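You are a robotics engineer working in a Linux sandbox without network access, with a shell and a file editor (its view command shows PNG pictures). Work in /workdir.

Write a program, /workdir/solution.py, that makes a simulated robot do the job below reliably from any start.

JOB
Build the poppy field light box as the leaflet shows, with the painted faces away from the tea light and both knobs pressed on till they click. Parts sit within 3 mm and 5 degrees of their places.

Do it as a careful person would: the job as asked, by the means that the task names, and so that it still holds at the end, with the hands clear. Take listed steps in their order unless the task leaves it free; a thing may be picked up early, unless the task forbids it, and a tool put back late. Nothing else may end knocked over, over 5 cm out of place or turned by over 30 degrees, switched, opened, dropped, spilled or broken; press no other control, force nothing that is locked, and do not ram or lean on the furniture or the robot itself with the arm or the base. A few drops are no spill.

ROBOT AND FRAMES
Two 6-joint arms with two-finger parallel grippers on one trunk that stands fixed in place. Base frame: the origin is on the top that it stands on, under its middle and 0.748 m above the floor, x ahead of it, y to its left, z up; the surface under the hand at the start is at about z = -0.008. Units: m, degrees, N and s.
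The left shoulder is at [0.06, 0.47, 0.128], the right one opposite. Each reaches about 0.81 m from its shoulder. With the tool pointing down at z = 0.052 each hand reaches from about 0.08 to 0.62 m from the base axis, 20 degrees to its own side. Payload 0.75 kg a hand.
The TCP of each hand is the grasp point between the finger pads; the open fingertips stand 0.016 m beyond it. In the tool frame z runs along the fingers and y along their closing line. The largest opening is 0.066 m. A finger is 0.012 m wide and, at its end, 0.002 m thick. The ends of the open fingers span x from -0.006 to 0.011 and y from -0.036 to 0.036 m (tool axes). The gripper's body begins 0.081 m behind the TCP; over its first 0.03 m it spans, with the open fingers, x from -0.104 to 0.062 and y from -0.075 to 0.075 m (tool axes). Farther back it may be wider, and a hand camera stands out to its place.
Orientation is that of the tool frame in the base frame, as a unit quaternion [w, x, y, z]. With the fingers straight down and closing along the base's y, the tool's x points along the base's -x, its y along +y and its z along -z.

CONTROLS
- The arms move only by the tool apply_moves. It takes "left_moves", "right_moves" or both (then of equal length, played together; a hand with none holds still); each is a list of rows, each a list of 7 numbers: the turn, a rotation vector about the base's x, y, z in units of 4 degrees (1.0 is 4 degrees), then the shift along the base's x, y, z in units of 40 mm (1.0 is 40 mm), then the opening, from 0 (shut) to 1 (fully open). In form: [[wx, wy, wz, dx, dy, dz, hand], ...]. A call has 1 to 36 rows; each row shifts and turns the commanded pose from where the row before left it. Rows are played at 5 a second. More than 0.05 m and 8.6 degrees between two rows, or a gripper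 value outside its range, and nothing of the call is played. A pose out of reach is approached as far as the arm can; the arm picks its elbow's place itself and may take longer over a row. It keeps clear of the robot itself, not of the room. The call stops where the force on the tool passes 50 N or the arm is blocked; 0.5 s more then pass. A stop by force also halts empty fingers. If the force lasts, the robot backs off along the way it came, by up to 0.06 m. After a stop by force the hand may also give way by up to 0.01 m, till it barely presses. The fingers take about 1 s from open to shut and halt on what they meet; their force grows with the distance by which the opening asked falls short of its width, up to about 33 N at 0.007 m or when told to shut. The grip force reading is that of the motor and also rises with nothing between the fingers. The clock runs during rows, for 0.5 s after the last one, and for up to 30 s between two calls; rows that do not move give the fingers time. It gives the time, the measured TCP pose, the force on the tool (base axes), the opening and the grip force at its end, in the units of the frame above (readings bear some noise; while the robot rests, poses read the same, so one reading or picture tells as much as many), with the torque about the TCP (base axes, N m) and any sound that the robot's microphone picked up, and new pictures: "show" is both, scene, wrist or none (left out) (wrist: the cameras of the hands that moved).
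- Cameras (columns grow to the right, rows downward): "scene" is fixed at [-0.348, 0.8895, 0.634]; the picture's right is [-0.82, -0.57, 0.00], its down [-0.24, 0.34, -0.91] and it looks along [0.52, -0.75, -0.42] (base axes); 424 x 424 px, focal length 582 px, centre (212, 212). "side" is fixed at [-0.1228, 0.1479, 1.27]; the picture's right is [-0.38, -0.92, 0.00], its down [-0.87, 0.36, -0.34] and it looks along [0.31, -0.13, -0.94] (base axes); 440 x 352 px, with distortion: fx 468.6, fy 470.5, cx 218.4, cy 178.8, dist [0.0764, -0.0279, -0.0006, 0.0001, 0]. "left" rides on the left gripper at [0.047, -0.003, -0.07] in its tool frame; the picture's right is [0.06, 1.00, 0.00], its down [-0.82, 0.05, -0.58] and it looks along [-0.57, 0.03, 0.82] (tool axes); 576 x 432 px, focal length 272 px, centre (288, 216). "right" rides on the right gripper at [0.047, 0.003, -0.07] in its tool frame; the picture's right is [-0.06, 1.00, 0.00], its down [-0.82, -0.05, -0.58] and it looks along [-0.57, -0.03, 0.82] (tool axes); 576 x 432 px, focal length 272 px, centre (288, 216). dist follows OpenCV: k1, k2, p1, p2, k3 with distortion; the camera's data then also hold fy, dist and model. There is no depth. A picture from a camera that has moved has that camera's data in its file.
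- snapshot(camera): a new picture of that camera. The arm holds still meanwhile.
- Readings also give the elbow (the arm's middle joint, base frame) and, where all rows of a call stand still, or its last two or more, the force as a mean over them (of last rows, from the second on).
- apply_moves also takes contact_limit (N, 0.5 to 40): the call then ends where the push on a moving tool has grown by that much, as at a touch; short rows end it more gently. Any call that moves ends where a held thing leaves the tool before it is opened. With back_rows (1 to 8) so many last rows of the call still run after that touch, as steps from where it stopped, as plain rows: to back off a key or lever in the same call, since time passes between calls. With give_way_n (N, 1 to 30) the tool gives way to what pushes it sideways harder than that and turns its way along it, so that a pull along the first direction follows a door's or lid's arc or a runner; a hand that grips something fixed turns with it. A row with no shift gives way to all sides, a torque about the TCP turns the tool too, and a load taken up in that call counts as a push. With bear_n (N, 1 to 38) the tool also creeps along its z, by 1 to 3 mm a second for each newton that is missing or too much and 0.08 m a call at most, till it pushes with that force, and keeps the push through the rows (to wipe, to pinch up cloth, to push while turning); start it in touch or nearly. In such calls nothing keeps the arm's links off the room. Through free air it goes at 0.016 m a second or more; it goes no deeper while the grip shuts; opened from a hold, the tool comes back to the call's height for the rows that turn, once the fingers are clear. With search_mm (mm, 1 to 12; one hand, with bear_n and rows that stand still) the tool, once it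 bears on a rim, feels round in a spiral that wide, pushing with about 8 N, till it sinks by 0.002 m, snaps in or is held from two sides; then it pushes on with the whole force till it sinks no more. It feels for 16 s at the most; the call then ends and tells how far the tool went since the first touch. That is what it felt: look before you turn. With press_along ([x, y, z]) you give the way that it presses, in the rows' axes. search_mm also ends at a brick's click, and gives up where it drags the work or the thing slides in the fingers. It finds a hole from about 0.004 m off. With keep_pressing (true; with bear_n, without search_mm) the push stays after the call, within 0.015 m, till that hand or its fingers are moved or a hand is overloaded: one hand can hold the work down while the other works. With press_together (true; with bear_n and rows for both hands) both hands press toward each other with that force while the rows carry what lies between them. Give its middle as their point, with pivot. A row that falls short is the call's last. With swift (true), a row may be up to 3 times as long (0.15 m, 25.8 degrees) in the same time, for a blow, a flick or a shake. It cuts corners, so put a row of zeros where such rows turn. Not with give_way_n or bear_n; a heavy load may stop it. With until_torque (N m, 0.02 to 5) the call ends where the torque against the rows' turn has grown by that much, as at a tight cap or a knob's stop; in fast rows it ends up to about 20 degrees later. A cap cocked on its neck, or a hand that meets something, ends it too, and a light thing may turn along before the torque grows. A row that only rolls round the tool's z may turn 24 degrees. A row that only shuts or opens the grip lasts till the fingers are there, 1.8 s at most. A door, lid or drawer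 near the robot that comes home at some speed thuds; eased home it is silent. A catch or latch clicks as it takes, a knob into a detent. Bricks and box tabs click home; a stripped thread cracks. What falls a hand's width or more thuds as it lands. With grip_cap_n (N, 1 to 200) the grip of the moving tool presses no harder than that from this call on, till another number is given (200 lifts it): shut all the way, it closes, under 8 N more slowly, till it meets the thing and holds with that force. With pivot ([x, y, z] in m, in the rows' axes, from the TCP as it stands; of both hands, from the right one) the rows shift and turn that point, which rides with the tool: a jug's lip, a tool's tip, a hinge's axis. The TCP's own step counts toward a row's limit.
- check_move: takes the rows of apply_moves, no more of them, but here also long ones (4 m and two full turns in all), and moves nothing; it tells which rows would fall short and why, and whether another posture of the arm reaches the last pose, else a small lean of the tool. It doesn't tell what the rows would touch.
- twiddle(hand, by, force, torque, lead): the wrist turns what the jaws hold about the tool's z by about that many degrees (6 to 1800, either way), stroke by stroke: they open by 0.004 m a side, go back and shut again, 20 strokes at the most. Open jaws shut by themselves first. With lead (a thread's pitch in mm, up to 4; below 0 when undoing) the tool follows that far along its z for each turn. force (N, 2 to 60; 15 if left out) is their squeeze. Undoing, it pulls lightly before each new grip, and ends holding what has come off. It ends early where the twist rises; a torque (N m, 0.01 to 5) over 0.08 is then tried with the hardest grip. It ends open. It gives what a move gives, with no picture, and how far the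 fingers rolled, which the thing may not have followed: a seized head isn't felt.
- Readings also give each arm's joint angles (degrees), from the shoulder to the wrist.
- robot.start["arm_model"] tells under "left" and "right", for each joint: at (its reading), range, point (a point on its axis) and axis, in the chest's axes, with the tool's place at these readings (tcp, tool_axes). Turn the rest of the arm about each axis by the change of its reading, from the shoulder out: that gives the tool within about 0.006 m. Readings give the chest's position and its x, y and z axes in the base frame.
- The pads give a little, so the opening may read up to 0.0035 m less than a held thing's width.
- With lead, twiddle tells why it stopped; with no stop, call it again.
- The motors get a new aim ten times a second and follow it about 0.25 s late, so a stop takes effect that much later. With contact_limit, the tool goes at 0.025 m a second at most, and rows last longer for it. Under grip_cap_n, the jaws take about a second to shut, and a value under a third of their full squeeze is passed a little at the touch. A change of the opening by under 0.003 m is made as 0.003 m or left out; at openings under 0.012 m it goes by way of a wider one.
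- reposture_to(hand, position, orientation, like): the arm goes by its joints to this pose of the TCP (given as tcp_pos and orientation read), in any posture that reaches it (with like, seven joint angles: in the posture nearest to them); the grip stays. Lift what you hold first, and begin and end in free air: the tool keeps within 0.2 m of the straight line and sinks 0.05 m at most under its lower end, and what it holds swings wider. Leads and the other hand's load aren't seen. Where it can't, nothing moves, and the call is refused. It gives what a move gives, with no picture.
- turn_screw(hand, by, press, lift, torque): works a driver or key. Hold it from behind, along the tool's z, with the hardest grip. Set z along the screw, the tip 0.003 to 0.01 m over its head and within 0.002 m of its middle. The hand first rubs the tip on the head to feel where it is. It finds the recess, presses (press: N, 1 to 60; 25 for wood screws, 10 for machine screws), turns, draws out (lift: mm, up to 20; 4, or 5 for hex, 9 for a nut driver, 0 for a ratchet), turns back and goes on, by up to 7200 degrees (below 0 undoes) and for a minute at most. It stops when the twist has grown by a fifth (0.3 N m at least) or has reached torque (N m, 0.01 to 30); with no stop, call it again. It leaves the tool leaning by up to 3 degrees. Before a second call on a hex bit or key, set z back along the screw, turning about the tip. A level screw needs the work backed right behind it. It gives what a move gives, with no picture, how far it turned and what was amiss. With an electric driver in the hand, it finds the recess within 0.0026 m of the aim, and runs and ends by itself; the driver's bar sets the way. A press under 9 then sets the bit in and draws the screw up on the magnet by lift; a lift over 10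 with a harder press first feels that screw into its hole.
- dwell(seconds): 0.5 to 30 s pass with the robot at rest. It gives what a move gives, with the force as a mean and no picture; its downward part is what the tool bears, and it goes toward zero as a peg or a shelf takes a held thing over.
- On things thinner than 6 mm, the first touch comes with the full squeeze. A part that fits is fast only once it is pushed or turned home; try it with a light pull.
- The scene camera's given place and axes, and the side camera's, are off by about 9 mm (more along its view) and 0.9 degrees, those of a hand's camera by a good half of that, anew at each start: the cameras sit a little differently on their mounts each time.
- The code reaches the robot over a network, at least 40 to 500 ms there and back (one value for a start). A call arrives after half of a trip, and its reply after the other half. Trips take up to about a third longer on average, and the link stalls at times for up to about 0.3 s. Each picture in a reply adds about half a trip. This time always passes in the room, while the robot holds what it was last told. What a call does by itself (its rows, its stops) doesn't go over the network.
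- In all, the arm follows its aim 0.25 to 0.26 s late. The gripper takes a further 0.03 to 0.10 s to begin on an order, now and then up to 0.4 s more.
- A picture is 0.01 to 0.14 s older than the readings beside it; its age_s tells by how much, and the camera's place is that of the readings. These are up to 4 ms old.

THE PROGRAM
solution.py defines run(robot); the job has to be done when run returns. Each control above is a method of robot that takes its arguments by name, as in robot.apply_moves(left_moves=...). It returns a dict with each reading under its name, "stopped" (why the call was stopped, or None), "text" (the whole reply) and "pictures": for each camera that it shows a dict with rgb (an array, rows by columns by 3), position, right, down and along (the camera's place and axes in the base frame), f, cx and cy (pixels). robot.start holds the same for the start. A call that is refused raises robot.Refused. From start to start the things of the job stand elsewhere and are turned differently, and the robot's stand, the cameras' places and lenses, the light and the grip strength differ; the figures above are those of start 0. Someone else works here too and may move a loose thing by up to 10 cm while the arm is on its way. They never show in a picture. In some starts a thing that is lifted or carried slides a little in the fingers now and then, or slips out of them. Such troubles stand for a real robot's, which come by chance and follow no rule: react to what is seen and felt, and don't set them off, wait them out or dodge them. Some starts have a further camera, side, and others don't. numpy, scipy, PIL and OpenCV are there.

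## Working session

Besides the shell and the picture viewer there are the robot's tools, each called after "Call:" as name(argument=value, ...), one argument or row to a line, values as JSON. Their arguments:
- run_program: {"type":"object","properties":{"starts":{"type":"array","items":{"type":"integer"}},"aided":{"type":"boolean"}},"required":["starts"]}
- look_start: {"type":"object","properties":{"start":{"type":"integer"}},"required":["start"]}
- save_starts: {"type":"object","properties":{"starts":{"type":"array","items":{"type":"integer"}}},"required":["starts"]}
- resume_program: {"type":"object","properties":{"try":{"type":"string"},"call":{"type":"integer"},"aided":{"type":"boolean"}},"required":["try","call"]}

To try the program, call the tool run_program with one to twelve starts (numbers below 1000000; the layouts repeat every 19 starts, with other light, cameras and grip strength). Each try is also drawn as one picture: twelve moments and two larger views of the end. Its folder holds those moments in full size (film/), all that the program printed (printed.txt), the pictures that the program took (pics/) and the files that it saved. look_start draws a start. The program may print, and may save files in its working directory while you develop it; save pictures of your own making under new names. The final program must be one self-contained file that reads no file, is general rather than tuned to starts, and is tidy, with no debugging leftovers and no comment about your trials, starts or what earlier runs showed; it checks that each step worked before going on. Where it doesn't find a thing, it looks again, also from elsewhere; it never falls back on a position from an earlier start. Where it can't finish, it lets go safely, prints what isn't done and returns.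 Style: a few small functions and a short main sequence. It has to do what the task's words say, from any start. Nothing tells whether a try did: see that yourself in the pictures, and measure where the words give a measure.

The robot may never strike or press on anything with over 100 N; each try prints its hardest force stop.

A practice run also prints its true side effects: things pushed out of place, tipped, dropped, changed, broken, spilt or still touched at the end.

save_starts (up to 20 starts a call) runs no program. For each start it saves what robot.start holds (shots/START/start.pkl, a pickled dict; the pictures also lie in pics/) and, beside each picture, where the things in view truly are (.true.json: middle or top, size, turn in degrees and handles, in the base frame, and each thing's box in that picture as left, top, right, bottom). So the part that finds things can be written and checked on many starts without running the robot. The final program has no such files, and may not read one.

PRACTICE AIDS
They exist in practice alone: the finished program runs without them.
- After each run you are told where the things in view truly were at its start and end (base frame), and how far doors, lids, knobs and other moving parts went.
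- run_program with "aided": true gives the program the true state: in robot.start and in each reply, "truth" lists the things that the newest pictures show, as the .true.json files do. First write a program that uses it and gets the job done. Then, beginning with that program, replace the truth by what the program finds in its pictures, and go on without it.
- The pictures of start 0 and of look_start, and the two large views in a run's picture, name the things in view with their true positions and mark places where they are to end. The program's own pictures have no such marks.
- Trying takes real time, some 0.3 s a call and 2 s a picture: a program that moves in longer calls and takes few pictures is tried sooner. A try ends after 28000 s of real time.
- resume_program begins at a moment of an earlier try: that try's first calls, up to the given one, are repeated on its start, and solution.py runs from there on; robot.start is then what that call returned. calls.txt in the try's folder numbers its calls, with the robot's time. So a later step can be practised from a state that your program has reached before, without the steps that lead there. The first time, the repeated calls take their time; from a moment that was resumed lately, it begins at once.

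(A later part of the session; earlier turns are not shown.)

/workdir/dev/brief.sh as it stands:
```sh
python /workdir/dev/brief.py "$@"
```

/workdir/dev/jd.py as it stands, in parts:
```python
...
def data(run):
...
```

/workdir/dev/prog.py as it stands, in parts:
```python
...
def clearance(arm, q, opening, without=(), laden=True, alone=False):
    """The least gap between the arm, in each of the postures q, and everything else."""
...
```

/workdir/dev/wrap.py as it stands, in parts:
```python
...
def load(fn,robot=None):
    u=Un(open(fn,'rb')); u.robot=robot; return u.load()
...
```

Call:
run_program(
  starts=[16,19,20,21,22,23,24,25,26,27],
  aided=true,
)

```text
start 16: the program ran to its end; ended at 910 s after 386 calls; force stops 0; side effects: none; picture: runs/021_start16/film.png
truly, at the start (base frame, m): grooved base middle [0.308, 0.006, 0.059], turned -84.0 degrees; green grass panel middle [0.344, 0.223, 0.052], turned -87.0 degrees; red poppy panel middle [0.236, 0.218, 0.052], turned -87.0 degrees; yellow wheat panel middle [0.379, 0.225, 0.052], turned -87.0 degrees; purple hill panel middle [0.308, 0.221, 0.052], turned -87.0 degrees; blue sky panel middle [0.272, 0.22, 0.052], turned -87.0 degrees; side wall middle [0.421, -0.139, 0.046], turned -84.0 degrees; side wall middle [0.426, -0.191, 0.046], turned -84.0 degrees; case roof middle [0.294, -0.234, 0.014], turned -84.0 degrees; electric tea light middle [0.474, -0.292, 0.02], turned -74.0 degrees; dark wooden knob middle [0.398, -0.252, 0.014], turned -84.0 degrees; dark wooden knob middle [0.403, -0.305, 0.014], turned -84.0 degrees; case parts board middle [0.361, -0.227, 0.004], turned -84.0 degrees; cut-out board middle [0.308, 0.221, 0.005], turned -87.0 degrees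; light box leaflet middle [0.579, 0.061, 0.128], turned -85.0 degrees; napkin middle [0.478, -0.428, 0.023], its own corners [[0.486, -0.348, -0.002], [0.58, -0.468, 0.003], [0.453, -0.533, -0.004], [0.343, -0.396, -0.004]], 31% lying open
truly, at the end (base frame, m): grooved base middle [0.308, 0.001, 0.059], turned -83.0 degrees; green grass panel middle [0.244, -0.006, 0.054], turned -83.0 degrees; red poppy panel middle [0.264, -0.004, 0.054], turned -83.0 degrees; yellow wheat panel middle [0.283, -0.002, 0.054], turned -83.0 degrees; purple hill panel middle [0.303, 0.001, 0.054], turned -83.0 degrees; side wall middle [0.274, 0.078, 0.06], turned -83.0 degrees; side wall middle [0.292, -0.081, 0.06], turned -84.0 degrees; case roof middle [0.283, -0.001, 0.117], turned -83.0 degrees; electric tea light middle [0.362, 0.008, 0.022], turned -94.0 degrees; dark wooden knob middle [0.274, 0.078, 0.124], turned 91.0 degrees; dark wooden knob middle [0.293, -0.081, 0.124], turned 172.0 degrees; cut-out board middle [0.307, 0.221, 0.005], turned -87.0 degrees; case parts board middle [0.361, -0.227, 0.004], turned -84.0 degrees; yellow t-shirt middle [0.369, 0.452, 0.018], its own corners (two of the hem, then the upper outer ends) [[0.346, 0.402, -0.003], [0.31, 0.459, -0.003], [0.335, 0.497, -0.003], [0.444, 0.38, -0.003]], the middle of its top edge [0.358, 0.48, 0.026], 29% lying open; napkin middle [0.478, -0.428, 0.023], its own corners [[0.486, -0.348, -0.002], [0.58, -0.468, 0.003], [0.453, -0.533, -0.004], [0.343, -0.396, -0.004]], 31% lying open; light box leaflet middle [0.579, 0.061, 0.128], turned -85.0 degrees
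RESULT te1.7 bl1.2 pu0.6 ye0.2 re0.8 gr1.1 si0.9 si1.1 ro1.1 kn0.9 kn0.5  clicks 2
calls 386 pics 101 sim 909 real 1061 cpu 56

start 19: the program ran to its end; ended at 929 s after 411 calls; force stops 0; side effects: none; picture: runs/021_start19/film.png
truly, at the start (base frame, m): grooved base middle [0.262, 0.016, 0.055], turned -85.0 degrees; green grass panel middle [0.294, 0.231, 0.048], turned -85.0 degrees; red poppy panel middle [0.186, 0.221, 0.048], turned -85.0 degrees; yellow wheat panel middle [0.33, 0.234, 0.048], turned -85.0 degrees; purple hill panel middle [0.258, 0.227, 0.048], turned -85.0 degrees; blue sky panel middle [0.222, 0.224, 0.048], turned -85.0 degrees; side wall middle [0.358, -0.13, 0.042], turned -88.0 degrees; side wall middle [0.36, -0.182, 0.042], turned -88.0 degrees; case roof middle [0.225, -0.217, 0.01], turned -88.0 degrees; electric tea light middle [0.389, -0.266, 0.016], turned -88.0 degrees; dark wooden knob middle [0.353, -0.217, 0.007], turned 97.0 degrees; dark wooden knob middle [0.33, -0.295, 0.01], turned -88.0 degrees; light box leaflet middle [0.532, 0.031, 0.124], turned -89.0 degrees; case parts board middle [0.293, -0.215, 0.0], turned -88.0 degrees; cut-out board middle [0.258, 0.227, 0.001], turned -85.0 degrees; napkin middle [0.397, -0.422, 0.019], its own corners [[0.41, -0.343, -0.006], [0.497, -0.468, -0.001], [0.366, -0.526, -0.008], [0.265, -0.382, -0.008]], 31% lying open
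truly, at the end (base frame, m): grooved base middle [0.263, 0.012, 0.055], turned -84.0 degrees; green grass panel middle [0.199, 0.006, 0.05], turned -85.0 degrees; blue sky panel middle [0.278, 0.014, 0.05], turned -84.0 degrees; side wall middle [0.23, 0.089, 0.056], turned 95.0 degrees; side wall middle [0.246, -0.07, 0.056], turned -84.0 degrees; case roof middle [0.238, 0.009, 0.113], turned -84.0 degrees; electric tea light middle [0.316, 0.017, 0.018], turned 146.0 degrees; dark wooden knob middle [0.246, -0.07, 0.12], turned -68.0 degrees; dark wooden knob middle [0.231, 0.089, 0.12], turned -152.0 degrees; cut-out board middle [0.258, 0.227, 0.001], turned -85.0 degrees; case parts board middle [0.293, -0.215, 0.0], turned -88.0 degrees; napkin middle [0.397, -0.422, 0.019], its own corners [[0.41, -0.343, -0.006], [0.497, -0.468, -0.001], [0.366, -0.526, -0.008], [0.265, -0.382, -0.008]], 31% lying open; yellow t-shirt middle [0.343, 0.463, 0.014], its own corners (two of the hem, then the upper outer ends) [[0.317, 0.414, -0.007], [0.285, 0.474, -0.007], [0.312, 0.51, -0.007], [0.414, 0.387, -0.007]], the middle of its top edge [0.334, 0.491, 0.022], 29% lying open; light box leaflet middle [0.532, 0.031, 0.124], turned -89.0 degrees
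RESULT te1.9 bl0.4 pu0.5 ye0.6 re0.8 gr1.0 si0.3 si0.6 ro0.4 kn1.2 kn0.5  clicks 2
calls 411 pics 108 sim 929 real 1111 cpu 58

start 20: the program ran to its end; ended at 951 s after 405 calls; force stops 0; side effects: none; picture: runs/021_start20/film.png
truly, at the start (base frame, m): grooved base middle [0.19, 0.002, 0.053], turned -97.0 degrees; green grass panel middle [0.317, 0.211, 0.046], turned -97.0 degrees; red poppy panel middle [0.21, 0.224, 0.046], turned -97.0 degrees; yellow wheat panel middle [0.353, 0.206, 0.046], turned -97.0 degrees; purple hill panel middle [0.281, 0.215, 0.046], turned -97.0 degrees; blue sky panel middle [0.246, 0.22, 0.046], turned -97.0 degrees; side wall middle [0.316, -0.166, 0.04], turned -97.0 degrees; side wall middle [0.31, -0.218, 0.04], turned -97.0 degrees; case roof middle [0.171, -0.232, 0.009], turned -97.0 degrees; electric tea light middle [0.326, -0.306, 0.015], turned -97.0 degrees; dark wooden knob middle [0.251, -0.263, 0.006], turned 105.0 degrees; dark wooden knob middle [0.263, -0.325, 0.009], turned -97.0 degrees; light box leaflet middle [0.513, -0.006, 0.123], turned -97.0 degrees; cut-out board middle [0.281, 0.215, -0.001], turned -97.0 degrees; case parts board middle [0.239, -0.24, -0.002], turned -97.0 degrees; napkin middle [0.309, -0.461, 0.018], its own corners [[0.335, -0.384, -0.008], [0.401, -0.522, -0.003], [0.263, -0.558, -0.01], [0.184, -0.4, -0.009]], 31% lying open
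truly, at the end (base frame, m): grooved base middle [0.19, 0.002, 0.053], turned -96.0 degrees; green grass panel middle [0.125, 0.009, 0.048], turned -96.0 degrees; red poppy panel middle [0.145, 0.007, 0.048], turned -96.0 degrees; yellow wheat panel middle [0.165, 0.005, 0.048], turned -96.0 degrees; purple hill panel middle [0.185, 0.003, 0.048], turned -96.0 degrees; blue sky panel middle [0.205, 0.001, 0.048], turned -96.0 degrees; side wall middle [0.173, 0.084, 0.054], turned -96.0 degrees; side wall middle [0.157, -0.075, 0.054], turned -96.0 degrees; case roof middle [0.165, 0.004, 0.111], turned -96.0 degrees; electric tea light middle [0.243, -0.003, 0.017], turned 21.0 degrees; dark wooden knob middle [0.157, -0.075, 0.119], turned -80.0 degrees; dark wooden knob middle [0.173, 0.084, 0.119], turned 149.0 degrees; cut-out board middle [0.281, 0.215, -0.001], turned -97.0 degrees; case parts board middle [0.239, -0.24, -0.002], turned -97.0 degrees; napkin middle [0.309, -0.461, 0.018], its own corners [[0.335, -0.384, -0.008], [0.401, -0.522, -0.003], [0.263, -0.558, -0.01], [0.184, -0.4, -0.009]], 31% lying open; yellow t-shirt middle [0.392, 0.422, 0.012], its own corners (two of the hem, then the upper outer ends) [[0.36, 0.378, -0.008], [0.337, 0.442, -0.008], [0.369, 0.473, -0.009], [0.45, 0.336, -0.009]], the middle of its top edge [0.388, 0.452, 0.02], 29% lying open
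RESULT te1.2 bl0.6 pu0.5 ye0.4 re0.4 gr0.4 si0.6 si0.3 ro0.6 kn1.1 kn1.0  clicks 2
calls 405 pics 109 sim 951 real 1099 cpu 63

start 21: the program ran to its end; ended at 0 s after 2 calls; force stops 0; side effects: none; picture: runs/021_start21/film.png
truly, at the start (base frame, m): grooved base middle [0.262, -0.038, 0.061], turned 0.0 degrees; green grass panel middle [0.356, 0.171, 0.054], turned -98.0 degrees; red poppy panel middle [0.249, 0.186, 0.054], turned -98.0 degrees; yellow wheat panel middle [0.392, 0.166, 0.054], turned -98.0 degrees; purple hill panel middle [0.321, 0.176, 0.054], turned -98.0 degrees; blue sky panel middle [0.285, 0.181, 0.054], turned -98.0 degrees; side wall middle [0.365, -0.19, 0.048], turned -96.0 degrees; side wall middle [0.359, -0.242, 0.048], turned -96.0 degrees; case roof middle [0.22, -0.256, 0.016], turned -96.0 degrees; electric tea light middle [0.358, -0.299, 0.022], turned -61.0 degrees; dark wooden knob middle [0.305, -0.311, 0.013], turned -173.0 degrees; dark wooden knob middle [0.312, -0.349, 0.016], turned -96.0 degrees; case parts board middle [0.288, -0.264, 0.006], turned -96.0 degrees; light box leaflet middle [0.56, -0.046, 0.13], turned -95.0 degrees; cut-out board middle [0.321, 0.176, 0.007], turned -98.0 degrees; napkin middle [0.36, -0.485, 0.025], its own corners [[0.384, -0.408, 0.0], [0.451, -0.545, 0.005], [0.314, -0.582, -0.002], [0.234, -0.425, -0.002]], 31% lying open
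truly, at the end (base frame, m): grooved base middle [0.262, -0.038, 0.061], turned 0.0 degrees; green grass panel middle [0.356, 0.171, 0.054], turned -98.0 degrees; red poppy panel middle [0.249, 0.186, 0.054], turned -98.0 degrees; yellow wheat panel middle [0.392, 0.166, 0.054], turned -98.0 degrees; purple hill panel middle [0.321, 0.176, 0.054], turned -98.0 degrees; blue sky panel middle [0.285, 0.181, 0.054], turned -98.0 degrees; side wall middle [0.365, -0.19, 0.048], turned -96.0 degrees; side wall middle [0.359, -0.242, 0.048], turned -96.0 degrees; case roof middle [0.22, -0.256, 0.016], turned -96.0 degrees; electric tea light middle [0.358, -0.299, 0.022], turned -61.0 degrees; dark wooden knob middle [0.305, -0.311, 0.013], turned -173.0 degrees; dark wooden knob middle [0.312, -0.349, 0.016], turned -96.0 degrees; case parts board middle [0.288, -0.264, 0.006], turned -96.0 degrees; light box leaflet middle [0.56, -0.046, 0.13], turned -95.0 degrees; cut-out board middle [0.321, 0.176, 0.007], turned -98.0 degrees; napkin middle [0.36, -0.485, 0.025], its own corners [[0.384, -0.408, 0.0], [0.451, -0.545, 0.005], [0.314, -0.582, -0.002], [0.234, -0.425, -0.002]], 31% lying open
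  r = _umath_linalg.det(a, signature=signature)
    raise LinAlgError("SVD did not converge")
numpy.linalg.LinAlgError: SVD did not converge

While clearing the hands: the left arm does not reach so far
While clearing the hands: the left arm does not reach so far
While clearing the hands: the left arm does not reach so far
While clearing the hands: the left arm does not reach so far
RESULT te329.3 pa? pa? pa? pa? pa? si223.2 si129.9 ro222.8 kn299.0/83 kn275.0/83  clicks 0
calls 2 pics 2 sim 0 real 1 cpu 0

start 22: the program ran to its end; ended at 1019 s after 407 calls; force stops 0; side effects: none; picture: runs/021_start22/film.png
truly, at the start (base frame, m): grooved base middle [0.181, -0.006, 0.061], turned 169.0 degrees; green grass panel middle [0.282, 0.203, 0.054], turned -89.0 degrees; red poppy panel middle [0.174, 0.201, 0.054], turned -89.0 degrees; yellow wheat panel middle [0.318, 0.204, 0.054], turned -89.0 degrees; purple hill panel middle [0.246, 0.203, 0.054], turned -89.0 degrees; blue sky panel middle [0.21, 0.202, 0.054], turned -89.0 degrees; side wall middle [0.342, -0.165, 0.048], turned -89.0 degrees; side wall middle [0.343, -0.217, 0.048], turned -89.0 degrees; case roof middle [0.208, -0.25, 0.016], turned -89.0 degrees; electric tea light middle [0.371, -0.302, 0.022], turned -89.0 degrees; dark wooden knob middle [0.311, -0.276, 0.016], turned -89.0 degrees; dark wooden knob middle [0.312, -0.33, 0.016], turned -89.0 degrees; case parts board middle [0.276, -0.249, 0.006], turned -89.0 degrees; light box leaflet middle [0.52, -0.053, 0.131], turned -89.0 degrees; cut-out board middle [0.246, 0.203, 0.007], turned -89.0 degrees; napkin middle [0.377, -0.458, 0.025], its own corners [[0.391, -0.379, 0.0], [0.476, -0.505, 0.005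], [0.344, -0.561, -0.002], [0.245, -0.416, -0.001]], 31% lying open
truly, at the end (base frame, m): grooved base middle [0.229, -0.028, 0.061], turned 172.0 degrees; green grass panel middle [0.237, 0.036, 0.056], turned 172.0 degrees; red poppy panel middle [0.234, 0.016, 0.056], turned 172.0 degrees; yellow wheat panel middle [0.232, -0.003, 0.056], turned 172.0 degrees; purple hill panel middle [0.229, -0.023, 0.056], turned 172.0 degrees; blue sky panel middle [0.226, -0.043, 0.056], turned 172.0 degrees; side wall middle [0.153, 0.008, 0.062], turned -7.0 degrees; side wall middle [0.311, -0.014, 0.062], turned 173.0 degrees; case roof middle [0.232, -0.003, 0.119], turned -8.0 degrees; electric tea light middle [0.221, -0.082, 0.024], turned -152.0 degrees; dark wooden knob middle [0.311, -0.014, 0.126], turned 147.0 degrees; dark wooden knob middle [0.153, 0.008, 0.126], turned 146.0 degrees; case parts board middle [0.276, -0.249, 0.006], turned -89.0 degrees; cut-out board middle [0.246, 0.203, 0.007], turned -89.0 degrees; yellow t-shirt middle [0.336, 0.428, 0.02], its own corners (two of the hem, then the upper outer ends) [[0.309, 0.38, -0.001], [0.278, 0.439, 0.0], [0.306, 0.475, -0.001], [0.405, 0.35, -0.001]], the middle of its top edge [0.328, 0.457, 0.028], 29% lying open; napkin middle [0.377, -0.458, 0.025], its own corners [[0.391, -0.379, 0.0], [0.476, -0.505, 0.005], [0.344, -0.561, -0.002], [0.245, -0.416, -0.001]], 31% lying open
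RESULT te1.8 bl0.9 pu0.7 ye0.5 re1.4 gr1.1 si0.4 si0.8 ro0.5 kn0.3 kn0.8  clicks 2
calls 407 pics 113 sim 1018 real 1188 cpu 75

start 23: the program ran to its end; ended at 991 s after 397 calls; force stops 0; side effects: none; picture: runs/021_start23/film.png
truly, at the start (base frame, m): grooved base middle [0.184, 0.004, 0.055], turned -167.0 degrees; green grass panel middle [0.294, 0.211, 0.048], turned -95.0 degrees; red poppy panel middle [0.186, 0.22, 0.048], turned -95.0 degrees; yellow wheat panel middle [0.33, 0.208, 0.048], turned -95.0 degrees; purple hill panel middle [0.258, 0.214, 0.048], turned -95.0 degrees; blue sky panel middle [0.222, 0.217, 0.048], turned -95.0 degrees; side wall middle [0.31, -0.164, 0.042], turned -95.0 degrees; side wall middle [0.306, -0.216, 0.042], turned -95.0 degrees; case roof middle [0.168, -0.235, 0.01], turned -95.0 degrees; electric tea light middle [0.338, -0.289, 0.016], turned 30.0 degrees; dark wooden knob middle [0.266, -0.289, 0.007], turned 160.0 degrees; dark wooden knob middle [0.26, -0.25, 0.007], turned 112.0 degrees; light box leaflet middle [0.499, -0.025, 0.124], turned -95.0 degrees; cut-out board middle [0.258, 0.214, 0.001], turned -95.0 degrees; case parts board middle [0.236, -0.24, 0.0], turned -95.0 degrees; napkin middle [0.314, -0.459, 0.019], its own corners [[0.337, -0.381, -0.006], [0.407, -0.516, -0.001], [0.271, -0.558, -0.008], [0.187, -0.403, -0.007]], 31% lying open
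truly, at the end (base frame, m): grooved base middle [0.183, 0.003, 0.055], turned -166.0 degrees; green grass panel middle [0.168, 0.066, 0.05], turned -166.0 degrees; red poppy panel middle [0.172, 0.046, 0.05], turned -166.0 degrees; yellow wheat panel middle [0.177, 0.027, 0.05], turned -166.0 degrees; purple hill panel middle [0.183, 0.008, 0.05], turned -166.0 degrees; blue sky panel middle [0.188, -0.011, 0.05], turned -166.0 degrees; side wall middle [0.256, 0.046, 0.056], turned 14.0 degrees; side wall middle [0.1, 0.008, 0.056], turned -167.0 degrees; case roof middle [0.177, 0.028, 0.113], turned 14.0 degrees; electric tea light middle [0.197, -0.049, 0.018], turned 145.0 degrees; dark wooden knob middle [0.255, 0.046, 0.12], turned -125.0 degrees; dark wooden knob middle [0.1, 0.008, 0.12], turned -66.0 degrees; cut-out board middle [0.258, 0.214, 0.001], turned -95.0 degrees; case parts board middle [0.229, -0.244, 0.0], turned -95.0 degrees; yellow t-shirt middle [0.366, 0.426, 0.014], its own corners (two of the hem, then the upper outer ends) [[0.335, 0.381, -0.007], [0.31, 0.444, -0.007], [0.341, 0.476, -0.007], [0.427, 0.342, -0.007]], the middle of its top edge [0.361, 0.456, 0.022], 29% lying open; napkin middle [0.314, -0.459, 0.019], its own corners [[0.337, -0.381, -0.006], [0.407, -0.517, -0.001], [0.271, -0.558, -0.008], [0.187, -0.403, -0.007]], 30% lying open
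RESULT te1.9 bl1.5 pu1.2 ye0.3 re0.7 gr0.7 si1.6 si0.7 ro0.7 kn0.7 kn0.7  clicks 2
calls 397 pics 102 sim 990 real 1140 cpu 60

start 24: the program ran to its end; ended at 1083 s after 432 calls; force stops 0; side effects: none; picture: runs/021_start24/film.png
truly, at the start (base frame, m): grooved base middle [0.315, 0.007, 0.057], turned 88.0 degrees; green grass panel middle [0.317, 0.227, 0.05], turned -90.0 degrees; red poppy panel middle [0.209, 0.228, 0.05], turned -90.0 degrees; yellow wheat panel middle [0.353, 0.227, 0.05], turned -90.0 degrees; purple hill panel middle [0.281, 0.227, 0.05], turned -90.0 degrees; blue sky panel middle [0.245, 0.228, 0.05], turned -90.0 degrees; side wall middle [0.367, -0.143, 0.045], turned -90.0 degrees; side wall middle [0.367, -0.195, 0.045], turned -90.0 degrees; case roof middle [0.231, -0.224, 0.013], turned -90.0 degrees; electric tea light middle [0.393, -0.28, 0.019], turned -90.0 degrees; dark wooden knob middle [0.333, -0.253, 0.013], turned -90.0 degrees; dark wooden knob middle [0.333, -0.307, 0.013], turned -90.0 degrees; cut-out board middle [0.281, 0.227, 0.003], turned -90.0 degrees; light box leaflet middle [0.547, -0.005, 0.127], turned -90.0 degrees; case parts board middle [0.299, -0.225, 0.002], turned -90.0 degrees; napkin middle [0.395, -0.436, 0.022], its own corners [[0.411, -0.357, -0.003], [0.492, -0.486, 0.002], [0.359, -0.538, -0.005], [0.264, -0.39, -0.005]], 31% lying open
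truly, at the end (base frame, m): grooved base middle [0.314, 0.006, 0.057], turned 89.0 degrees; blue sky panel middle [0.299, 0.006, 0.052], turned 89.0 degrees; side wall middle [0.342, 0.086, 0.059], turned -91.0 degrees; side wall middle [0.338, -0.074, 0.059], turned 89.0 degrees; case roof middle [0.339, 0.006, 0.116], turned 89.0 degrees; electric tea light middle [0.26, 0.008, 0.021], turned -60.0 degrees; dark wooden knob middle [0.337, -0.074, 0.123], turned -162.0 degrees; dark wooden knob middle [0.341, 0.085, 0.123], turned -162.0 degrees; cut-out board middle [0.281, 0.227, 0.003], turned -90.0 degrees; case parts board middle [0.299, -0.225, 0.002], turned -90.0 degrees; yellow t-shirt middle [0.376, 0.45, 0.017], its own corners (two of the hem, then the upper outer ends) [[0.348, 0.403, -0.004], [0.318, 0.463, -0.004], [0.347, 0.498, -0.005], [0.443, 0.371, -0.005]], the middle of its top edge [0.368, 0.479, 0.024], 29% lying open; napkin middle [0.395, -0.436, 0.022], its own corners [[0.411, -0.357, -0.003], [0.492, -0.486, 0.002], [0.359, -0.538, -0.005], [0.264, -0.39, -0.005]], 30% lying open; light box leaflet middle [0.547, -0.005, 0.127], turned -90.0 degrees
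RESULT te1.2 bl0.3 pu0.9 ye1.2 re0.8 gr1.3 si1.8 si0.9 ro1.1 kn1.3 kn1.2  clicks 2
calls 432 pics 107 sim 1082 real 1241 cpu 57

start 25: the program ran to its end; ended at 477 s after 141 calls; force stops 3, the hardest at 75 N; side effects: none; picture: runs/021_start25/film.png
truly, at the start (base frame, m): grooved base middle [0.164, -0.016, 0.057], turned 11.0 degrees; green grass panel middle [0.28, 0.205, 0.05], turned -91.0 degrees; red poppy panel middle [0.172, 0.207, 0.05], turned -91.0 degrees; yellow wheat panel middle [0.316, 0.204, 0.05], turned -91.0 degrees; purple hill panel middle [0.244, 0.205, 0.05], turned -91.0 degrees; blue sky panel middle [0.208, 0.206, 0.05], turned -91.0 degrees; side wall middle [0.326, -0.172, 0.044], turned -91.0 degrees; side wall middle [0.325, -0.224, 0.044], turned -91.0 degrees; case roof middle [0.189, -0.252, 0.013], turned -91.0 degrees; electric tea light middle [0.36, -0.268, 0.019], turned -98.0 degrees; dark wooden knob middle [0.29, -0.281, 0.013], turned -91.0 degrees; dark wooden knob middle [0.29, -0.335, 0.013], turned -91.0 degrees; light box leaflet middle [0.504, -0.019, 0.127], turned -91.0 degrees; cut-out board middle [0.244, 0.205, 0.003], turned -91.0 degrees; case parts board middle [0.257, -0.253, 0.002], turned -91.0 degrees; napkin middle [0.351, -0.465, 0.022], its own corners [[0.367, -0.386, -0.004], [0.448, -0.516, 0.001], [0.315, -0.567, -0.006], [0.22, -0.419, -0.005]], 31% lying open
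truly, at the end (base frame, m): grooved base middle [0.162, -0.041, 0.057], turned 12.0 degrees; green grass panel middle [0.191, 0.137, 0.05], turned -78.0 degrees; red poppy panel middle [0.086, 0.114, 0.05], turned -78.0 degrees; yellow wheat panel middle [0.227, 0.145, 0.05], turned -78.0 degrees; purple hill panel middle [0.156, 0.13, 0.05], turned -78.0 degrees; blue sky panel middle [0.118, 0.121, 0.05], turned -78.0 degrees; side wall middle [0.387, -0.181, 0.044], turned -88.0 degrees; side wall middle [0.388, -0.233, 0.044], turned -88.0 degrees; case roof middle [0.255, -0.268, 0.013], turned -88.0 degrees; electric tea light middle [0.152, 0.021, 0.015], turned -29.0 degrees; dark wooden knob middle [0.356, -0.291, 0.013], turned -89.0 degrees; dark wooden knob middle [0.359, -0.345, 0.013], turned -88.0 degrees; cut-out board middle [0.156, 0.13, 0.003], turned -78.0 degrees; light box leaflet middle [0.54, -0.013, 0.127], turned -88.0 degrees; case parts board middle [0.321, -0.264, 0.002], turned -88.0 degrees
tall
    raise Trouble(f'the {part.name} is not fitted ({why}), nor are the parts after it')
prog.Trouble: the tea light is not fitted (the left arm does not reach so far), nor are the parts after it

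While clearing the hands: the left arm does not reach so far
While clearing the hands: the left arm does not reach so far
While clearing the hands: the left arm does not reach so far
While clearing the hands: the left arm does not reach so far
RESULT te11.4/133 bl152.9/4 pu176.0 ye218.8 re216.6 gr242.1 si194.2 si314.4 ro243.2 kn287.7 kn356.2  clicks 0
calls 141 pics 38 sim 476 real 540 cpu 59

start 26: the program ran to its end; ended at 856 s after 325 calls; force stops 0; side effects: none; picture: runs/021_start26/film.png
truly, at the start (base frame, m): grooved base middle [0.224, 0.042, 0.053], turned -13.0 degrees; green grass panel middle [0.251, 0.258, 0.046], turned -89.0 degrees; red poppy panel middle [0.143, 0.255, 0.046], turned -89.0 degrees; yellow wheat panel middle [0.287, 0.259, 0.046], turned -89.0 degrees; purple hill panel middle [0.215, 0.257, 0.046], turned -89.0 degrees; blue sky panel middle [0.179, 0.256, 0.046], turned -89.0 degrees; side wall middle [0.321, -0.132, 0.04], turned -88.0 degrees; side wall middle [0.323, -0.184, 0.04], turned -88.0 degrees; case roof middle [0.188, -0.219, 0.009], turned -88.0 degrees; electric tea light middle [0.343, -0.285, 0.015], turned -173.0 degrees; dark wooden knob middle [0.273, -0.229, 0.006], turned -176.0 degrees; dark wooden knob middle [0.294, -0.297, 0.009], turned -88.0 degrees; light box leaflet middle [0.49, 0.031, 0.123], turned -88.0 degrees; cut-out board middle [0.215, 0.257, -0.001], turned -89.0 degrees; case parts board middle [0.256, -0.217, -0.002], turned -88.0 degrees; napkin middle [0.361, -0.424, 0.018], its own corners [[0.374, -0.344, -0.008], [0.462, -0.469, -0.003], [0.331, -0.527, -0.01], [0.229, -0.384, -0.009]], 31% lying open
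truly, at the end (base frame, m): grooved base middle [0.229, 0.07, 0.053], turned -18.0 degrees; green grass panel middle [0.253, 0.27, 0.046], turned -92.0 degrees; red poppy panel middle [0.083, 0.261, 0.002], turned -90.0 degrees; yellow wheat panel middle [0.222, 0.046, 0.048], turned -18.0 degrees; purple hill panel middle [0.227, 0.065, 0.048], turned -18.0 degrees; blue sky panel middle [0.235, 0.087, 0.048], turned -18.0 degrees; side wall middle [0.322, -0.13, 0.04], turned -87.0 degrees; side wall middle [0.324, -0.182, 0.04], turned -87.0 degrees; case roof middle [0.189, -0.218, 0.009], turned -87.0 degrees; electric tea light middle [0.264, 0.165, 0.015], turned 168.0 degrees; dark wooden knob middle [0.273, -0.231, 0.005], turned -110.0 degrees; dark wooden knob middle [0.294, -0.296, 0.009], turned -87.0 degrees; cut-out board middle [0.217, 0.272, -0.001], turned -92.0 degrees; case parts board middle [0.257, -0.215, -0.002], turned -87.0 degrees; napkin middle [0.361, -0.424, 0.018], its own corners [[0.374, -0.344, -0.008], [0.462, -0.469, -0.002], [0.331, -0.527, -0.01], [0.229, -0.384, -0.009]], 30% lying open; yellow t-shirt middle [0.301, 0.461, 0.012], its own corners (two of the hem, then the upper outer ends) [[0.276, 0.413, -0.008], [0.243, 0.472, -0.008], [0.27, 0.508, -0.009], [0.372, 0.386, -0.009]], the middle of its top edge [0.292, 0.49, 0.02], 29% lying open
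l
    raise Trouble(f'the {part.name} is not fitted ({why}), nor are the parts after it')
prog.Trouble: the red panel is not fitted (the red panel is not seen in the hand), nor are the parts after it

While clearing the hands: the red panel is not seen in the hand
While clearing the hands: the red panel does not go in
RESULT te47.4/27 bl3.1/4 pu0.5 ye0.8 re272.4/101 gr265.5 si268.0 si154.2 ro285.1 kn346.8/81 kn277.7/81  clicks 0
calls 325 pics 72 sim 855 real 1132 cpu 69

start 27: the program ran to its end; ended at 1461 s after 532 calls; force stops 0; side effects: none; picture: runs/021_start27/film.png
truly, at the start (base frame, m): grooved base middle [0.294, -0.021, 0.057], turned -85.0 degrees; green grass panel middle [0.314, 0.219, 0.051], turned -79.0 degrees; red poppy panel middle [0.208, 0.199, 0.051], turned -79.0 degrees; yellow wheat panel middle [0.349, 0.226, 0.051], turned -79.0 degrees; purple hill panel middle [0.278, 0.213, 0.051], turned -79.0 degrees; blue sky panel middle [0.243, 0.206, 0.051], turned -79.0 degrees; side wall middle [0.395, -0.168, 0.045], turned -84.0 degrees; side wall middle [0.4, -0.22, 0.045], turned -84.0 degrees; case roof middle [0.268, -0.263, 0.013], turned -84.0 degrees; electric tea light middle [0.434, -0.302, 0.019], turned -84.0 degrees; dark wooden knob middle [0.372, -0.281, 0.013], turned -84.0 degrees; dark wooden knob middle [0.377, -0.335, 0.013], turned -84.0 degrees; case parts board middle [0.335, -0.256, 0.003], turned -84.0 degrees; cut-out board middle [0.278, 0.213, 0.004], turned -79.0 degrees; light box leaflet middle [0.555, 0.004, 0.127], turned -84.0 degrees; napkin middle [0.452, -0.457, 0.022], its own corners [[0.46, -0.377, -0.003], [0.554, -0.497, 0.002], [0.427, -0.562, -0.005], [0.317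, -0.425, -0.005]], 31% lying open
truly, at the end (base frame, m): grooved base middle [0.26, 0.04, 0.057], turned -84.0 degrees; green grass panel middle [0.195, 0.032, 0.053], turned -84.0 degrees; blue sky panel middle [0.275, 0.042, 0.053], turned -84.0 degrees; side wall middle [0.227, 0.116, 0.059], turned 96.0 degrees; side wall middle [0.243, -0.043, 0.059], turned -84.0 degrees; case roof middle [0.235, 0.037, 0.116], turned 96.0 degrees; electric tea light middle [0.313, 0.045, 0.021], turned 112.0 degrees; dark wooden knob middle [0.243, -0.043, 0.123], turned -150.0 degrees; dark wooden knob middle [0.227, 0.117, 0.123], turned 103.0 degrees; cut-out board middle [0.278, 0.227, 0.004], turned -84.0 degrees; case parts board middle [0.335, -0.256, 0.003], turned -84.0 degrees; yellow t-shirt middle [0.343, 0.423, 0.017], its own corners (two of the hem, then the upper outer ends) [[0.32, 0.373, -0.004], [0.284, 0.43, -0.004], [0.309, 0.468, -0.005], [0.418, 0.351, -0.004]], the middle of its top edge [0.333, 0.451, 0.024], 29% lying open; napkin middle [0.452, -0.457, 0.022], its own corners [[0.46, -0.377, -0.003], [0.554, -0.497, 0.002], [0.427, -0.562, -0.005], [0.317, -0.425, -0.005]], 31% lying open; light box leaflet middle [0.555, 0.004, 0.127], turned -84.0 degrees
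RESULT te1.2 bl1.1 pu1.1 ye1.2 re1.1 gr1.6 si1.2 si1.2 ro1.1 kn1.0 kn1.4  clicks 2
calls 532 pics 137 sim 1460 real 1598 cpu 91
```

```bash
cd /workdir && bash dev/brief.sh 021 1300
```

```text
== 16 <004 parts 0.63 n68> | 0te@49 r10 | 1bl@77 l0 n3 | 2pu@108 l10 | 3ye@137 l10 | 4re@164 l0 | 5gr@192 l10 n2 | 6si@223 r40 | 7si@260 r0 | 8ro@291 LEANS [0,0,0,0,0] r0 | 9kn@320 r20 P1 T | 10kn@351 r0 P2 T END RESULT te1.7 bl1.2 pu0.6 ye0.2 re0.8 gr1.1 si0.9 si1.1 ro1.1 kn0.9 kn0.5  clicks 2 
== 19 | 0te@44 r10 | 1bl@69 l10 n3 n2 | 2pu@98 l0 n2 | 3ye@127 l0 | 4re@156 l10 n3 | 5gr@186 l0 n2 n2 | 6si@217 r0>table l0 n2 | 7si@274 r0 | 8ro@304 LEANS [0,0,0,0,0] r0 | 9kn@337 r20 n2 P1 T | 10kn@368 r40 n3! R n3 n2 P1 T END RESULT te1.9 bl0.4 pu0.5 ye0.6 re0.8 gr1.0 si0.3 si0.6 ro0.4 kn1.2 kn0.5  clicks 2 
== 20 | 0te@44 r0 <053 tea 0.12 n75> {46 the tea light has moved} r0 | 1bl@74 l0 n2 | 2pu@105 l0 | 3ye@133 l0 | 4re@159 l10 | 5gr@184 l0 n2 n2 | 6si@215 r0>table l10 | 7si@267 r0 {c299 grooved  5mm} {c299 electric 6mm} 3.7/0.0 2.8/0.8 {304 no way to take the side wall to its place} | 8ro@306 LEANS [0,0,0,0,0] r10 | 9kn@337 r10 P1 T | 10kn@369 r60 P3 T END RESULT te1.2 bl0.6 pu0.5 ye0.4 re0.4 gr0.4 si0.6 si0.3 ro0.6 kn1.1 kn1.0  clicks 2 
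== 21 raise LinAlgError("SVD did not converge") numpy.linalg.LinAlgError: SVD did not converge {0 the left arm does not reach so far} {0 the left arm does not reach so far} {0 the left arm does not reach so far} {0 the left arm does not reach so far} RESULT te329.3 pa? pa? pa? pa? pa? si223.2 si129.9 ro222.8 kn299.0/83 kn275.0/83  clicks 0 
== 22 {c8 grooved  58mm} <002 base 0.39 n409> <017 base 0.39 n141> <051 leaflet 0.43 n73> | 0te@66 r0 {c76 grooved  11mm} <072 base 0.46 n347> | 1bl@89 l10 | 2pu@118 l10 | 3ye@145 l0 {LEAN ye4} 3.0/-5.4 | 4re@177 l10 | 5gr@201 l0 n3 n3! R | 6si@242 r10 | 7si@275 r10 | 8ro@309 LEANS [0,0,0,0,0] r10 n2 | 9kn@344 r60 <214 knob 0.39 n40> {348 the knob has moved} r0 P1 T | 10kn@375 r10 P1 T END RESULT te1.8 bl0.9 pu0.7 ye0.5 re1.4 gr1.1 si0.4 si0.8 ro0.5 kn0.3 kn0.8  clicks 2 
== 23 <040 knob 0.44 n0> | 0te@47 r0 | 1bl@72 l10 | 2pu@101 l0 | 3ye@128 l0 | 4re@156 l10 n2 | 5gr@190 l0 | 6si@217 r20 | 7si@248 r30 n3 n3 | 8ro@291 LEANS [0,0,0,1,1] r10 n2 | 9kn@327 r40 n2 P1 T | 10kn@360 r40 <204 knob 0.51 n32> {363 the knob has moved} r40 {c376 case par 8mm} n3 P1 T END RESULT te1.9 bl1.5 pu1.2 ye0.3 re0.7 gr0.7 si1.6 si0.7 ro0.7 kn0.7 kn0.7  clicks 2 
== 24 | 0te@46 r0 n2 | 1bl@74 l10 | 2pu@105 l10 | 3ye@135 l10 | 4re@166 l20 n2 {LEAN ye4} | 5gr@199 l20 | 6si@230 r0>table l0 {LEAN ye4} | 7si@283 r10 | 8ro@316 TOUCH yellow panel LEANS [0,0,0,-1,0] r10 | 9kn@362 r30 n2 2.4/0.1 P2 T | 10kn@396 r0 n3 P1 T END RESULT te1.2 bl0.3 pu0.9 ye1.2 re0.8 gr1.3 si1.8 si0.9 ro1.1 kn1.3 kn1.2  clicks 2 
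== 25 <018 base 0.55 n130> <019 base 0.36 n130> <025 base 0.55 n160> <045 base 0.31 n55> | 0te@71 r0 {c83 grooved  25mm} {LEAN bl4} {c83 cut-out  116mm} <078 base 0.43 n472> <079 base 0.42 n472> <080 base 0.67 n545> {83 the base has moved} <082 panel 0.25 n178> <083 panel 0.64 n178> r0 <089 tea 0.00 n0> <090 tea 0.00 n0> <091 tea 0.00 n0> {95 the tea light is not seen in the hand} r0 <093 tea 0.00 n0> <094 tea 0.00 n0> <095 tea 0.00 n0> {100 the tea light is not seen in the hand} r0 <097 tea 0.00 n0> <098 tea 0.00 n0> <099 tea 0.00 n0> {107 the tea light is not seen in the hand} {! 109 ['stopped in row 7 (right hand): the force on the tool passed its limit at 75 N (the readings are from after the s} {109 the right arm stopped: stopped in row 7 (right h} r0 {c117 side wal 62mm} {c117 side wal 52mm} {c117 case roo 68mm} {c117 dark woo 67mm} {c117 dark woo 54mm} {c117 case par 65mm} {c117 light bo 36mm} <101 tea 0.24 n31> <102 tea 0.41 n31> <104 base 0.56 n268, 191> <105 base 0.56 n268, 191> <106 base 0.48 n325> {125 the base has moved} {! 127 ['stopped in row 3 (right hand): the force on the tool passed its limit at 50 N (the readings are from after the s} {127 the right arm stopped: stopped in row 3 (right h} <107 parts 0.23 n41> r0 {! 134 ['stopped in row 30 (right hand): the force on 
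== 26 | 0te@48 r20 | 1bl@74 l20 | 2pu@103 l10 | 3ye@133 l0 | 4re@160 l30 {LEAN ye11} {c175 grooved  28mm} {LEAN ye9} {LEAN pu10} {LEAN bl4} {c175 electric 74mm t27} {c175 cut-out  12mm} <107 base 0.30 n234, 78> <108 base 0.35 n234, 78> {176 the base has moved} l30 <111 red 0.39 n120> <112 red 0.40 n120> <113 red 0.44 n120> {182 the red panel is not seen in the hand} l30 <115 red 0.56 n114> <116 red 0.60 n114> <117 red 0.53 n114> {189 the red panel is not seen in the hand} l30 <119 red 0.37 n115> <120 red 0.45 n115> <121 red 0.47 n115> {196 the red panel is not seen in the hand} l30 <122 red 0.00 n0> <123 red 0.00 n0> <124 red 0.00 n0> {203 the red panel is not seen in the hand} l30 <125 red 0.00 n0> <126 red 0.00 n0> <127 red 0.00 n0> {209 the red panel is not seen in the hand} l30 <128 red 0.00 n0> <129 red 0.00 n0> <130 red 0.00 n0> {215 the red panel is not seen in the hand} l30 <131 red 0.00 n0> <132 red 0.00 n0> <133 red 0.00 n0> {221 the red panel is not seen in the hand} l30 <135 red 0.00 n3> <136 red 0.00 n3> <137 red 0.00 n3> {228 the red panel is not seen in the hand} l30 <139 red 0.32 n32> <140 red 0.37 n32> <141 red 0.61 n32> {234 the red panel is not seen in the hand} l30 <142 red 0.31 n33> <143 red 0.41 n33> <144 red 0.43 n33> {240 the red panel is not seen in the hand} l
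== 27 <009 side 0.62 n0> <016 side 0.58 n3> <034 panel 0.55 n271> | 0te@85 r0 n2 n3 | 1bl@116 l0 {c132 grooved  63mm} {c132 electric 63mm} {c132 cut-out  9mm} <106 base 0.28 n129> <107 base 0.29 n129> <108 base 0.58 n176> {132 the base has moved} {c138 grooved  9mm} {c138 electric 9mm} <110 panel 0.54 n101> l0 | 2pu@159 l0 | 3ye@187 l0 | 4re@215 l10 n3! R n2 {LEAN re4} | 5gr@259 l0 n3 n3! R | 6si@301 r0>table l0 {LEAN re4} | 7si@360 r0 {LEAN ye3} | 8ro@391 TOUCH red panel TOUCH yellow panel LEANS [0,0,0,0,0] r10 | 9kn@449 r20 n2 P2 F TOUCH knob P2 T | 10kn@494 r0 3.1/0.4 R P2 T END RESULT te1.2 bl1.1 pu1.1 ye1.2 re1.1 gr1.6 si1.2 si1.2 ro1.1 kn1.0 kn1.4  clicks 2 
```

```bash
cd /workdir && awk '/STEP 0/{p=1} p' runs/021_start25/dev.txt | head -34 | cut -c1-150; grep -B16 "STEP 0" runs/021_start25/dev.txt | cut -c1-110 | grep -v "panel \["; python - <<'E'
import pickle
for c in pickle.load(open('runs/021_start25/calls.pkl','rb'))[70:84]:
    o=c[3]
    if c[1]!='snapshot': print(c[0],list(c[2])[0][:1],len(list(c[2].values())[0]),o['left_tcp_pos'],o['left_force'],o['right_tcp_pos'],o['right_force'])
E
```

```text
STEP 0 c71 tea light
PLAN c71 tea light right tilt 0/0 base [ 0. 54.  9.]
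  travel c72 right [ 34.   8. 110.  -1.  64. -63.] err [ 0.  -0.   0.3 -0.2 -0.3 -0. ]
  ev077 c73 r  ok  tea light [ 14.4 104.2   6. ] yaw 89.6 tilt 0.0 match 0.90 on parts board n [76] S0 0.1s
  settle 1.28 in 0
  settle 0.93 in 0
 squeeze c76 0 -> 36.2 F 6.1
  travel c80 right [ 79.  35.  49.  -1.  98. -31.] err [ 0.1 -0.3  0.2  0.1 -0.2  0.1]
  travel c82 left [124.  -0. 124. -57.  71. 113.] err [ 0.1  0.2 -0.1  0.2  0.2  0.2]
  MOVED c83 grooved base [ -2. -25.   0.] at [162. -41.  57.] yaw 12.0 tilt 0
  MOVED c83 green grass pa [-89. -68.   0.] at [191. 137.  50.] yaw -78.0 tilt 0
  MOVED c83 red poppy pane [-86. -93.   0.] at [ 86. 114.  50.] yaw -78.0 tilt 0
  MOVED c83 yellow wheat p [-89. -59.   0.] at [227. 145.  50.] yaw -78.0 tilt 0
  MOVED c83 purple hill pa [-88. -75.   0.] at [156. 130.  50.] yaw -78.0 tilt 0
  MOVED c83 blue sky panel [-90. -85.   0.] at [118. 121.  50.] yaw -78.0 tilt 4
  MOVED c83 cut-out board [-88. -75.   0.] at [156. 130.   3.] yaw -78.0 tilt 0
  ev078 c83 l  BAD base [164.6 -11.3  -0. ] yaw 11.7 tilt 0.0 match 0.43 on table n [472] S0 0.1s
  ev079 c83 l  BAD base [164.6 -11.3  -0. ] yaw 11.7 tilt 0.0 match 0.42 on table n [472] S0 0.1s
  ev080 c83 l G20 BAD base [164.6 -11.3  -0. ] yaw 11.7 tilt 0.0 match 0.67 on table n [545] S0 1.8s
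  TROUBLE 83 the base has moved
 squeeze c84 0 -> 36.2 F 5.6
  travel c86 right [ 38. -15.  98.  -2.  99.   4.] err [ 0.1  0.1 -0.3 -0.4  0.4  0. ]
  travel c89 left [ 78.  33.  39.   9.  99. 135.] err [-0.  -0.3  0.1 -0.1 -0.5 -0. ]
  ev081 c90 l  ok  parts board [ 260.  -247.4    0. ] yaw -89.9 tilt 0.0 match 0.80 on table n [110] S0 0.1s
  ev082 c90 l  BAD panel rack [241.6 210.9  -0. ] yaw -90.4 tilt 0.0 match 0.25 on table n [178] S0 0.0s
  ev083 c90 l G30 BAD panel rack [241.6 210.9  -0. ] yaw -90.4 tilt 0.0 match 0.64 on table n [178] S0 1.4s
  ev084 c90 l  ok  roof [ -0.1 -67.8   6. ] yaw -179.8 tilt 0.0 match 0.77 on parts board n [69] S0 0.0s
  ev085 c90 l  ok  side wall [-82.1  67.9   6. ] yaw 90.1 tilt 0.0 match 0.90 on parts board n [117] S0 0.0s
  ev086 c90 l  ok  side wall [-30.2  68.    6. ] yaw 90.0 tilt 0.0 match 0.96 on parts board n [65] S0 0.0s
  ev087 c90 l G20 ok  base [162.7 -37.4  -0. ] yaw 13.0 tilt 0.0 match 0.81 on table n [411] S0 1.8s
PLAN c90 tea light right tilt 1/0 base [ 0. 54.  9.]
  travel c92 right [ 59.  12.  73.  -2.  96. -29.] err [-19.7 -15.5  11.5  -0.6   2.8   3.5]
  travel c94 left [ 72.  20.  65.  22.  79. 106.] err [ 21.8 -27.3  20.7 -17.7 -31.2 229.5]
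  ev088 c95 l  ok  base [162.6 -37.4  -0. ] yaw 13.0 tilt 0.0 match 0.84 on table n [435] S0 0.1s
base [164.6 -11.3  -5.7] yaw 11.7 tilt 0.0 match 0.94
panel rack [241.5 210.8  -5.7] yaw -90.4 tilt 0.0 match 0.83
leaflet [407.7  -5.9  -5.7] yaw -89.9 tilt 0.0 match 0.92
tea light [ 364.3 -261.5    0.3] yaw -1.7 tilt 0.0 match 0.91
roof [ 191.8 -248.     0.3] yaw 90.1 tilt 0.0 match 0.91
side wall [ 328.  -165.9    0.3] yaw -0.2 tilt 0.0 match 0.93
side wall [ 328.1 -217.7    0.3] yaw 0.0 tilt 0.0 match 0.94
knob [ 294.4 -276.7    0.3] yaw -0.3 tilt 0.0 match 0.83
knob [ 294.6 -332.     0.3] yaw 0.1 tilt 0.0 match 0.68
[ 0.03 -0.26 -0.31 -2.61  1.99  2.17] [-0.08  0.03 -0.11  0.07  0.02 -0.11]
[ 0.4  -0.03  0.14  0.9  -1.46 -1.19] [ 0.14 -0.06  0.04  0.1  -0.05  0.18]
STEP 0 c71 tea light
71 l 30 [0.2783, 0.2901, 0.268] [3.3, -2.8, 0.2] [0.2781, -0.3087, 0.2681] [6.0, 4.7, 5.4]
72 r 21 [0.2783, 0.2901, 0.2681] [2.8, -2.3, -0.5] [0.3616, -0.271, 0.0785] [-1.5, -1.3, 0.7]
74 r 4 [0.2783, 0.2901, 0.2681] [3.9, -3.5, 1.3] [0.3617, -0.2696, 0.0494] [1.0, 1.8, 3.6]
75 r 5 [0.2783, 0.2901, 0.2681] [3.7, -3.7, 0.7] [0.3612, -0.2698, 0.0264] [1.5, 1.1, 3.8]
76 r 3 [0.2783, 0.2901, 0.2681] [2.6, -2.8, 0.3] [0.361, -0.271, 0.0243] [2.9, 1.2, 2.2]
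77 r 6 [0.2783, 0.2901, 0.2681] [3.8, -3.4, -0.3] [0.3617, -0.2708, 0.0389] [1.1, -0.3, -5.9]
78 r 14 [0.2783, 0.2901, 0.2681] [3.0, -3.1, -0.2] [0.362, -0.2711, 0.1735] [0.4, -0.8, -5.5]
79 r 36 [0.2783, 0.2901, 0.2681] [3.1, -3.7, 0.4] [0.1569, 0.0336, 0.1736] [-2.5, -15.0, -5.4]
80 r 2 [0.2783, 0.2901, 0.2681] [3.3, -4.8, -0.3] [0.1567, 0.0336, 0.1736] [-1.8, -15.2, -5.4]
81 l 36 [0.1583, 0.2432, 0.1167] [3.3, 1.9, 22.7] [0.1567, 0.0337, 0.1736] [-2.3, -14.4, -5.0]
82 l 16 [0.0205, 0.1296, 0.141] [3.2, 3.6, 0.0] [0.1567, 0.0337, 0.1736] [-2.7, -15.0, -5.5]
84 r 3 [0.0205, 0.1296, 0.141] [2.4, 4.5, -0.6] [0.1567, 0.0337, 0.1736] [-2.7, -13.7, -4.6]
```

View /workdir/runs/021_start25/film.png

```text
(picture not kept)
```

```bash
cd /workdir/dev && export OMP_NUM_THREADS=1 && python - <<'E'
from wrap import *
import jd
calls=pickle.load(open('../runs/021_start25/calls.pkl','rb'))
kit=load('../runs/021_start25/state71.pkl')[0]
D=jd.data('021_start25')
print([(b.name,b.known) for b in kit.bodies if b.shape and not b.known])
for s in D:
  for c in D[s]:
    e=c['q']-c['aims'][-1]
    if abs(e).max()>3 and c['n']<100: print(s,c['n'],len(c['aims']),e.round(0),c['q'].round(0),[l for l in calls[c['n']-1][3]['text'].split('\n') if not l.startswith(('left_','right_','clock','chest'))])
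for c in D['left']:
    if c['n'] in(81,82): print(clearance(kit.left,c['aims'],66,alone=True).round(0))
E
```

```text
[]
left 93 37 [ 23. -11.  -4. -25.  -7. 215.] [ 78.  33.  39.   9. 101. 142.] ['left hand out of reach, approached as far as the arm can: row 1 (row 1: the arm would meet the other arm; short by 0.006 m and 1.0 degrees)', "left joints allow a turn about the tool's z of: [0.0, -40.0]"]
left 94 18 [ 22. -27.  21. -18. -32. 230.] [ 72.  20.  65.  22.  79. 106.] ['left hand out of reach, approached as far as the arm can: row 6 (row 6: the arm would meet the other arm; short by 0.003 m and 4.0 degrees)', "left joints allow a turn about the tool's z of: [50.0, -70.0]"]
left 98 37 [  4.  -8.   9.  -7. -10.  72.] [ 69.  21.  66.  22.  79. 110.] ['left hand out of reach, approached as far as the arm can: row 1 (row 1: the arm would meet the other arm; short by 0.009 m and 8.0 degrees)', "left joints allow a turn about the tool's z of: [10.0, -70.0]"]
left 99 33 [ 13. -28.  26. -12. -31. 198.] [62. 22. 68. 30. 80. 73.] ['left hand out of reach, approached as far as the arm can: row 5 (row 5: the arm would meet the other arm; short by 0.006 m and 7.0 degrees)', "left joints allow a turn about the tool's z of: [50.0, -100.0]"]
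right 91 37 [-20. -15.  12.  -1.   3.   4.] [ 59.  12.  73.  -2.  96. -29.] ['right hand out of reach, approached as far as the arm can: row 22 (row 22: the arm would meet the other arm; short by 0.006 m and 1.0 degrees)', "right joints allow a turn about the tool's z of: [190.0, -150.0]"]
right 92 2 [-20. -15.  12.  -1.   3.   3.] [ 59.  12.  73.  -2.  96. -29.] ["right joints allow a turn about the tool's z of: [190.0, -150.0]"]
right 96 4 [-19. -14.  13.  -1.   3.   3.] [ 60.  13.  73.  -2.  95. -29.] ["right joints allow a turn about the tool's z of: [190.0, 0.0]"]
right 97 33 [-19. -16.  13.  -3.   3.   2.] [61. 12. 73. -4. 95. 10.] ["right joints allow a turn about the tool's z of: [160.0, 0.0]"]
[-18. -17. -17. -17. -16. -16. -16. -17. -17. -15. -15. -15. -15. -16. -17. -17. -17. -17. -17. -16. -16. -14. -13. -11.  -9.  -6.  -3.  -1.   2.  -0.   1.   2.  -0.  -5.  -4.  -2.  -0.]
[-0. 13. 20. 27. 27. 28. 28. 28. 28. 28. 28. 28. 28. 28. 28. 28. 28.]
```

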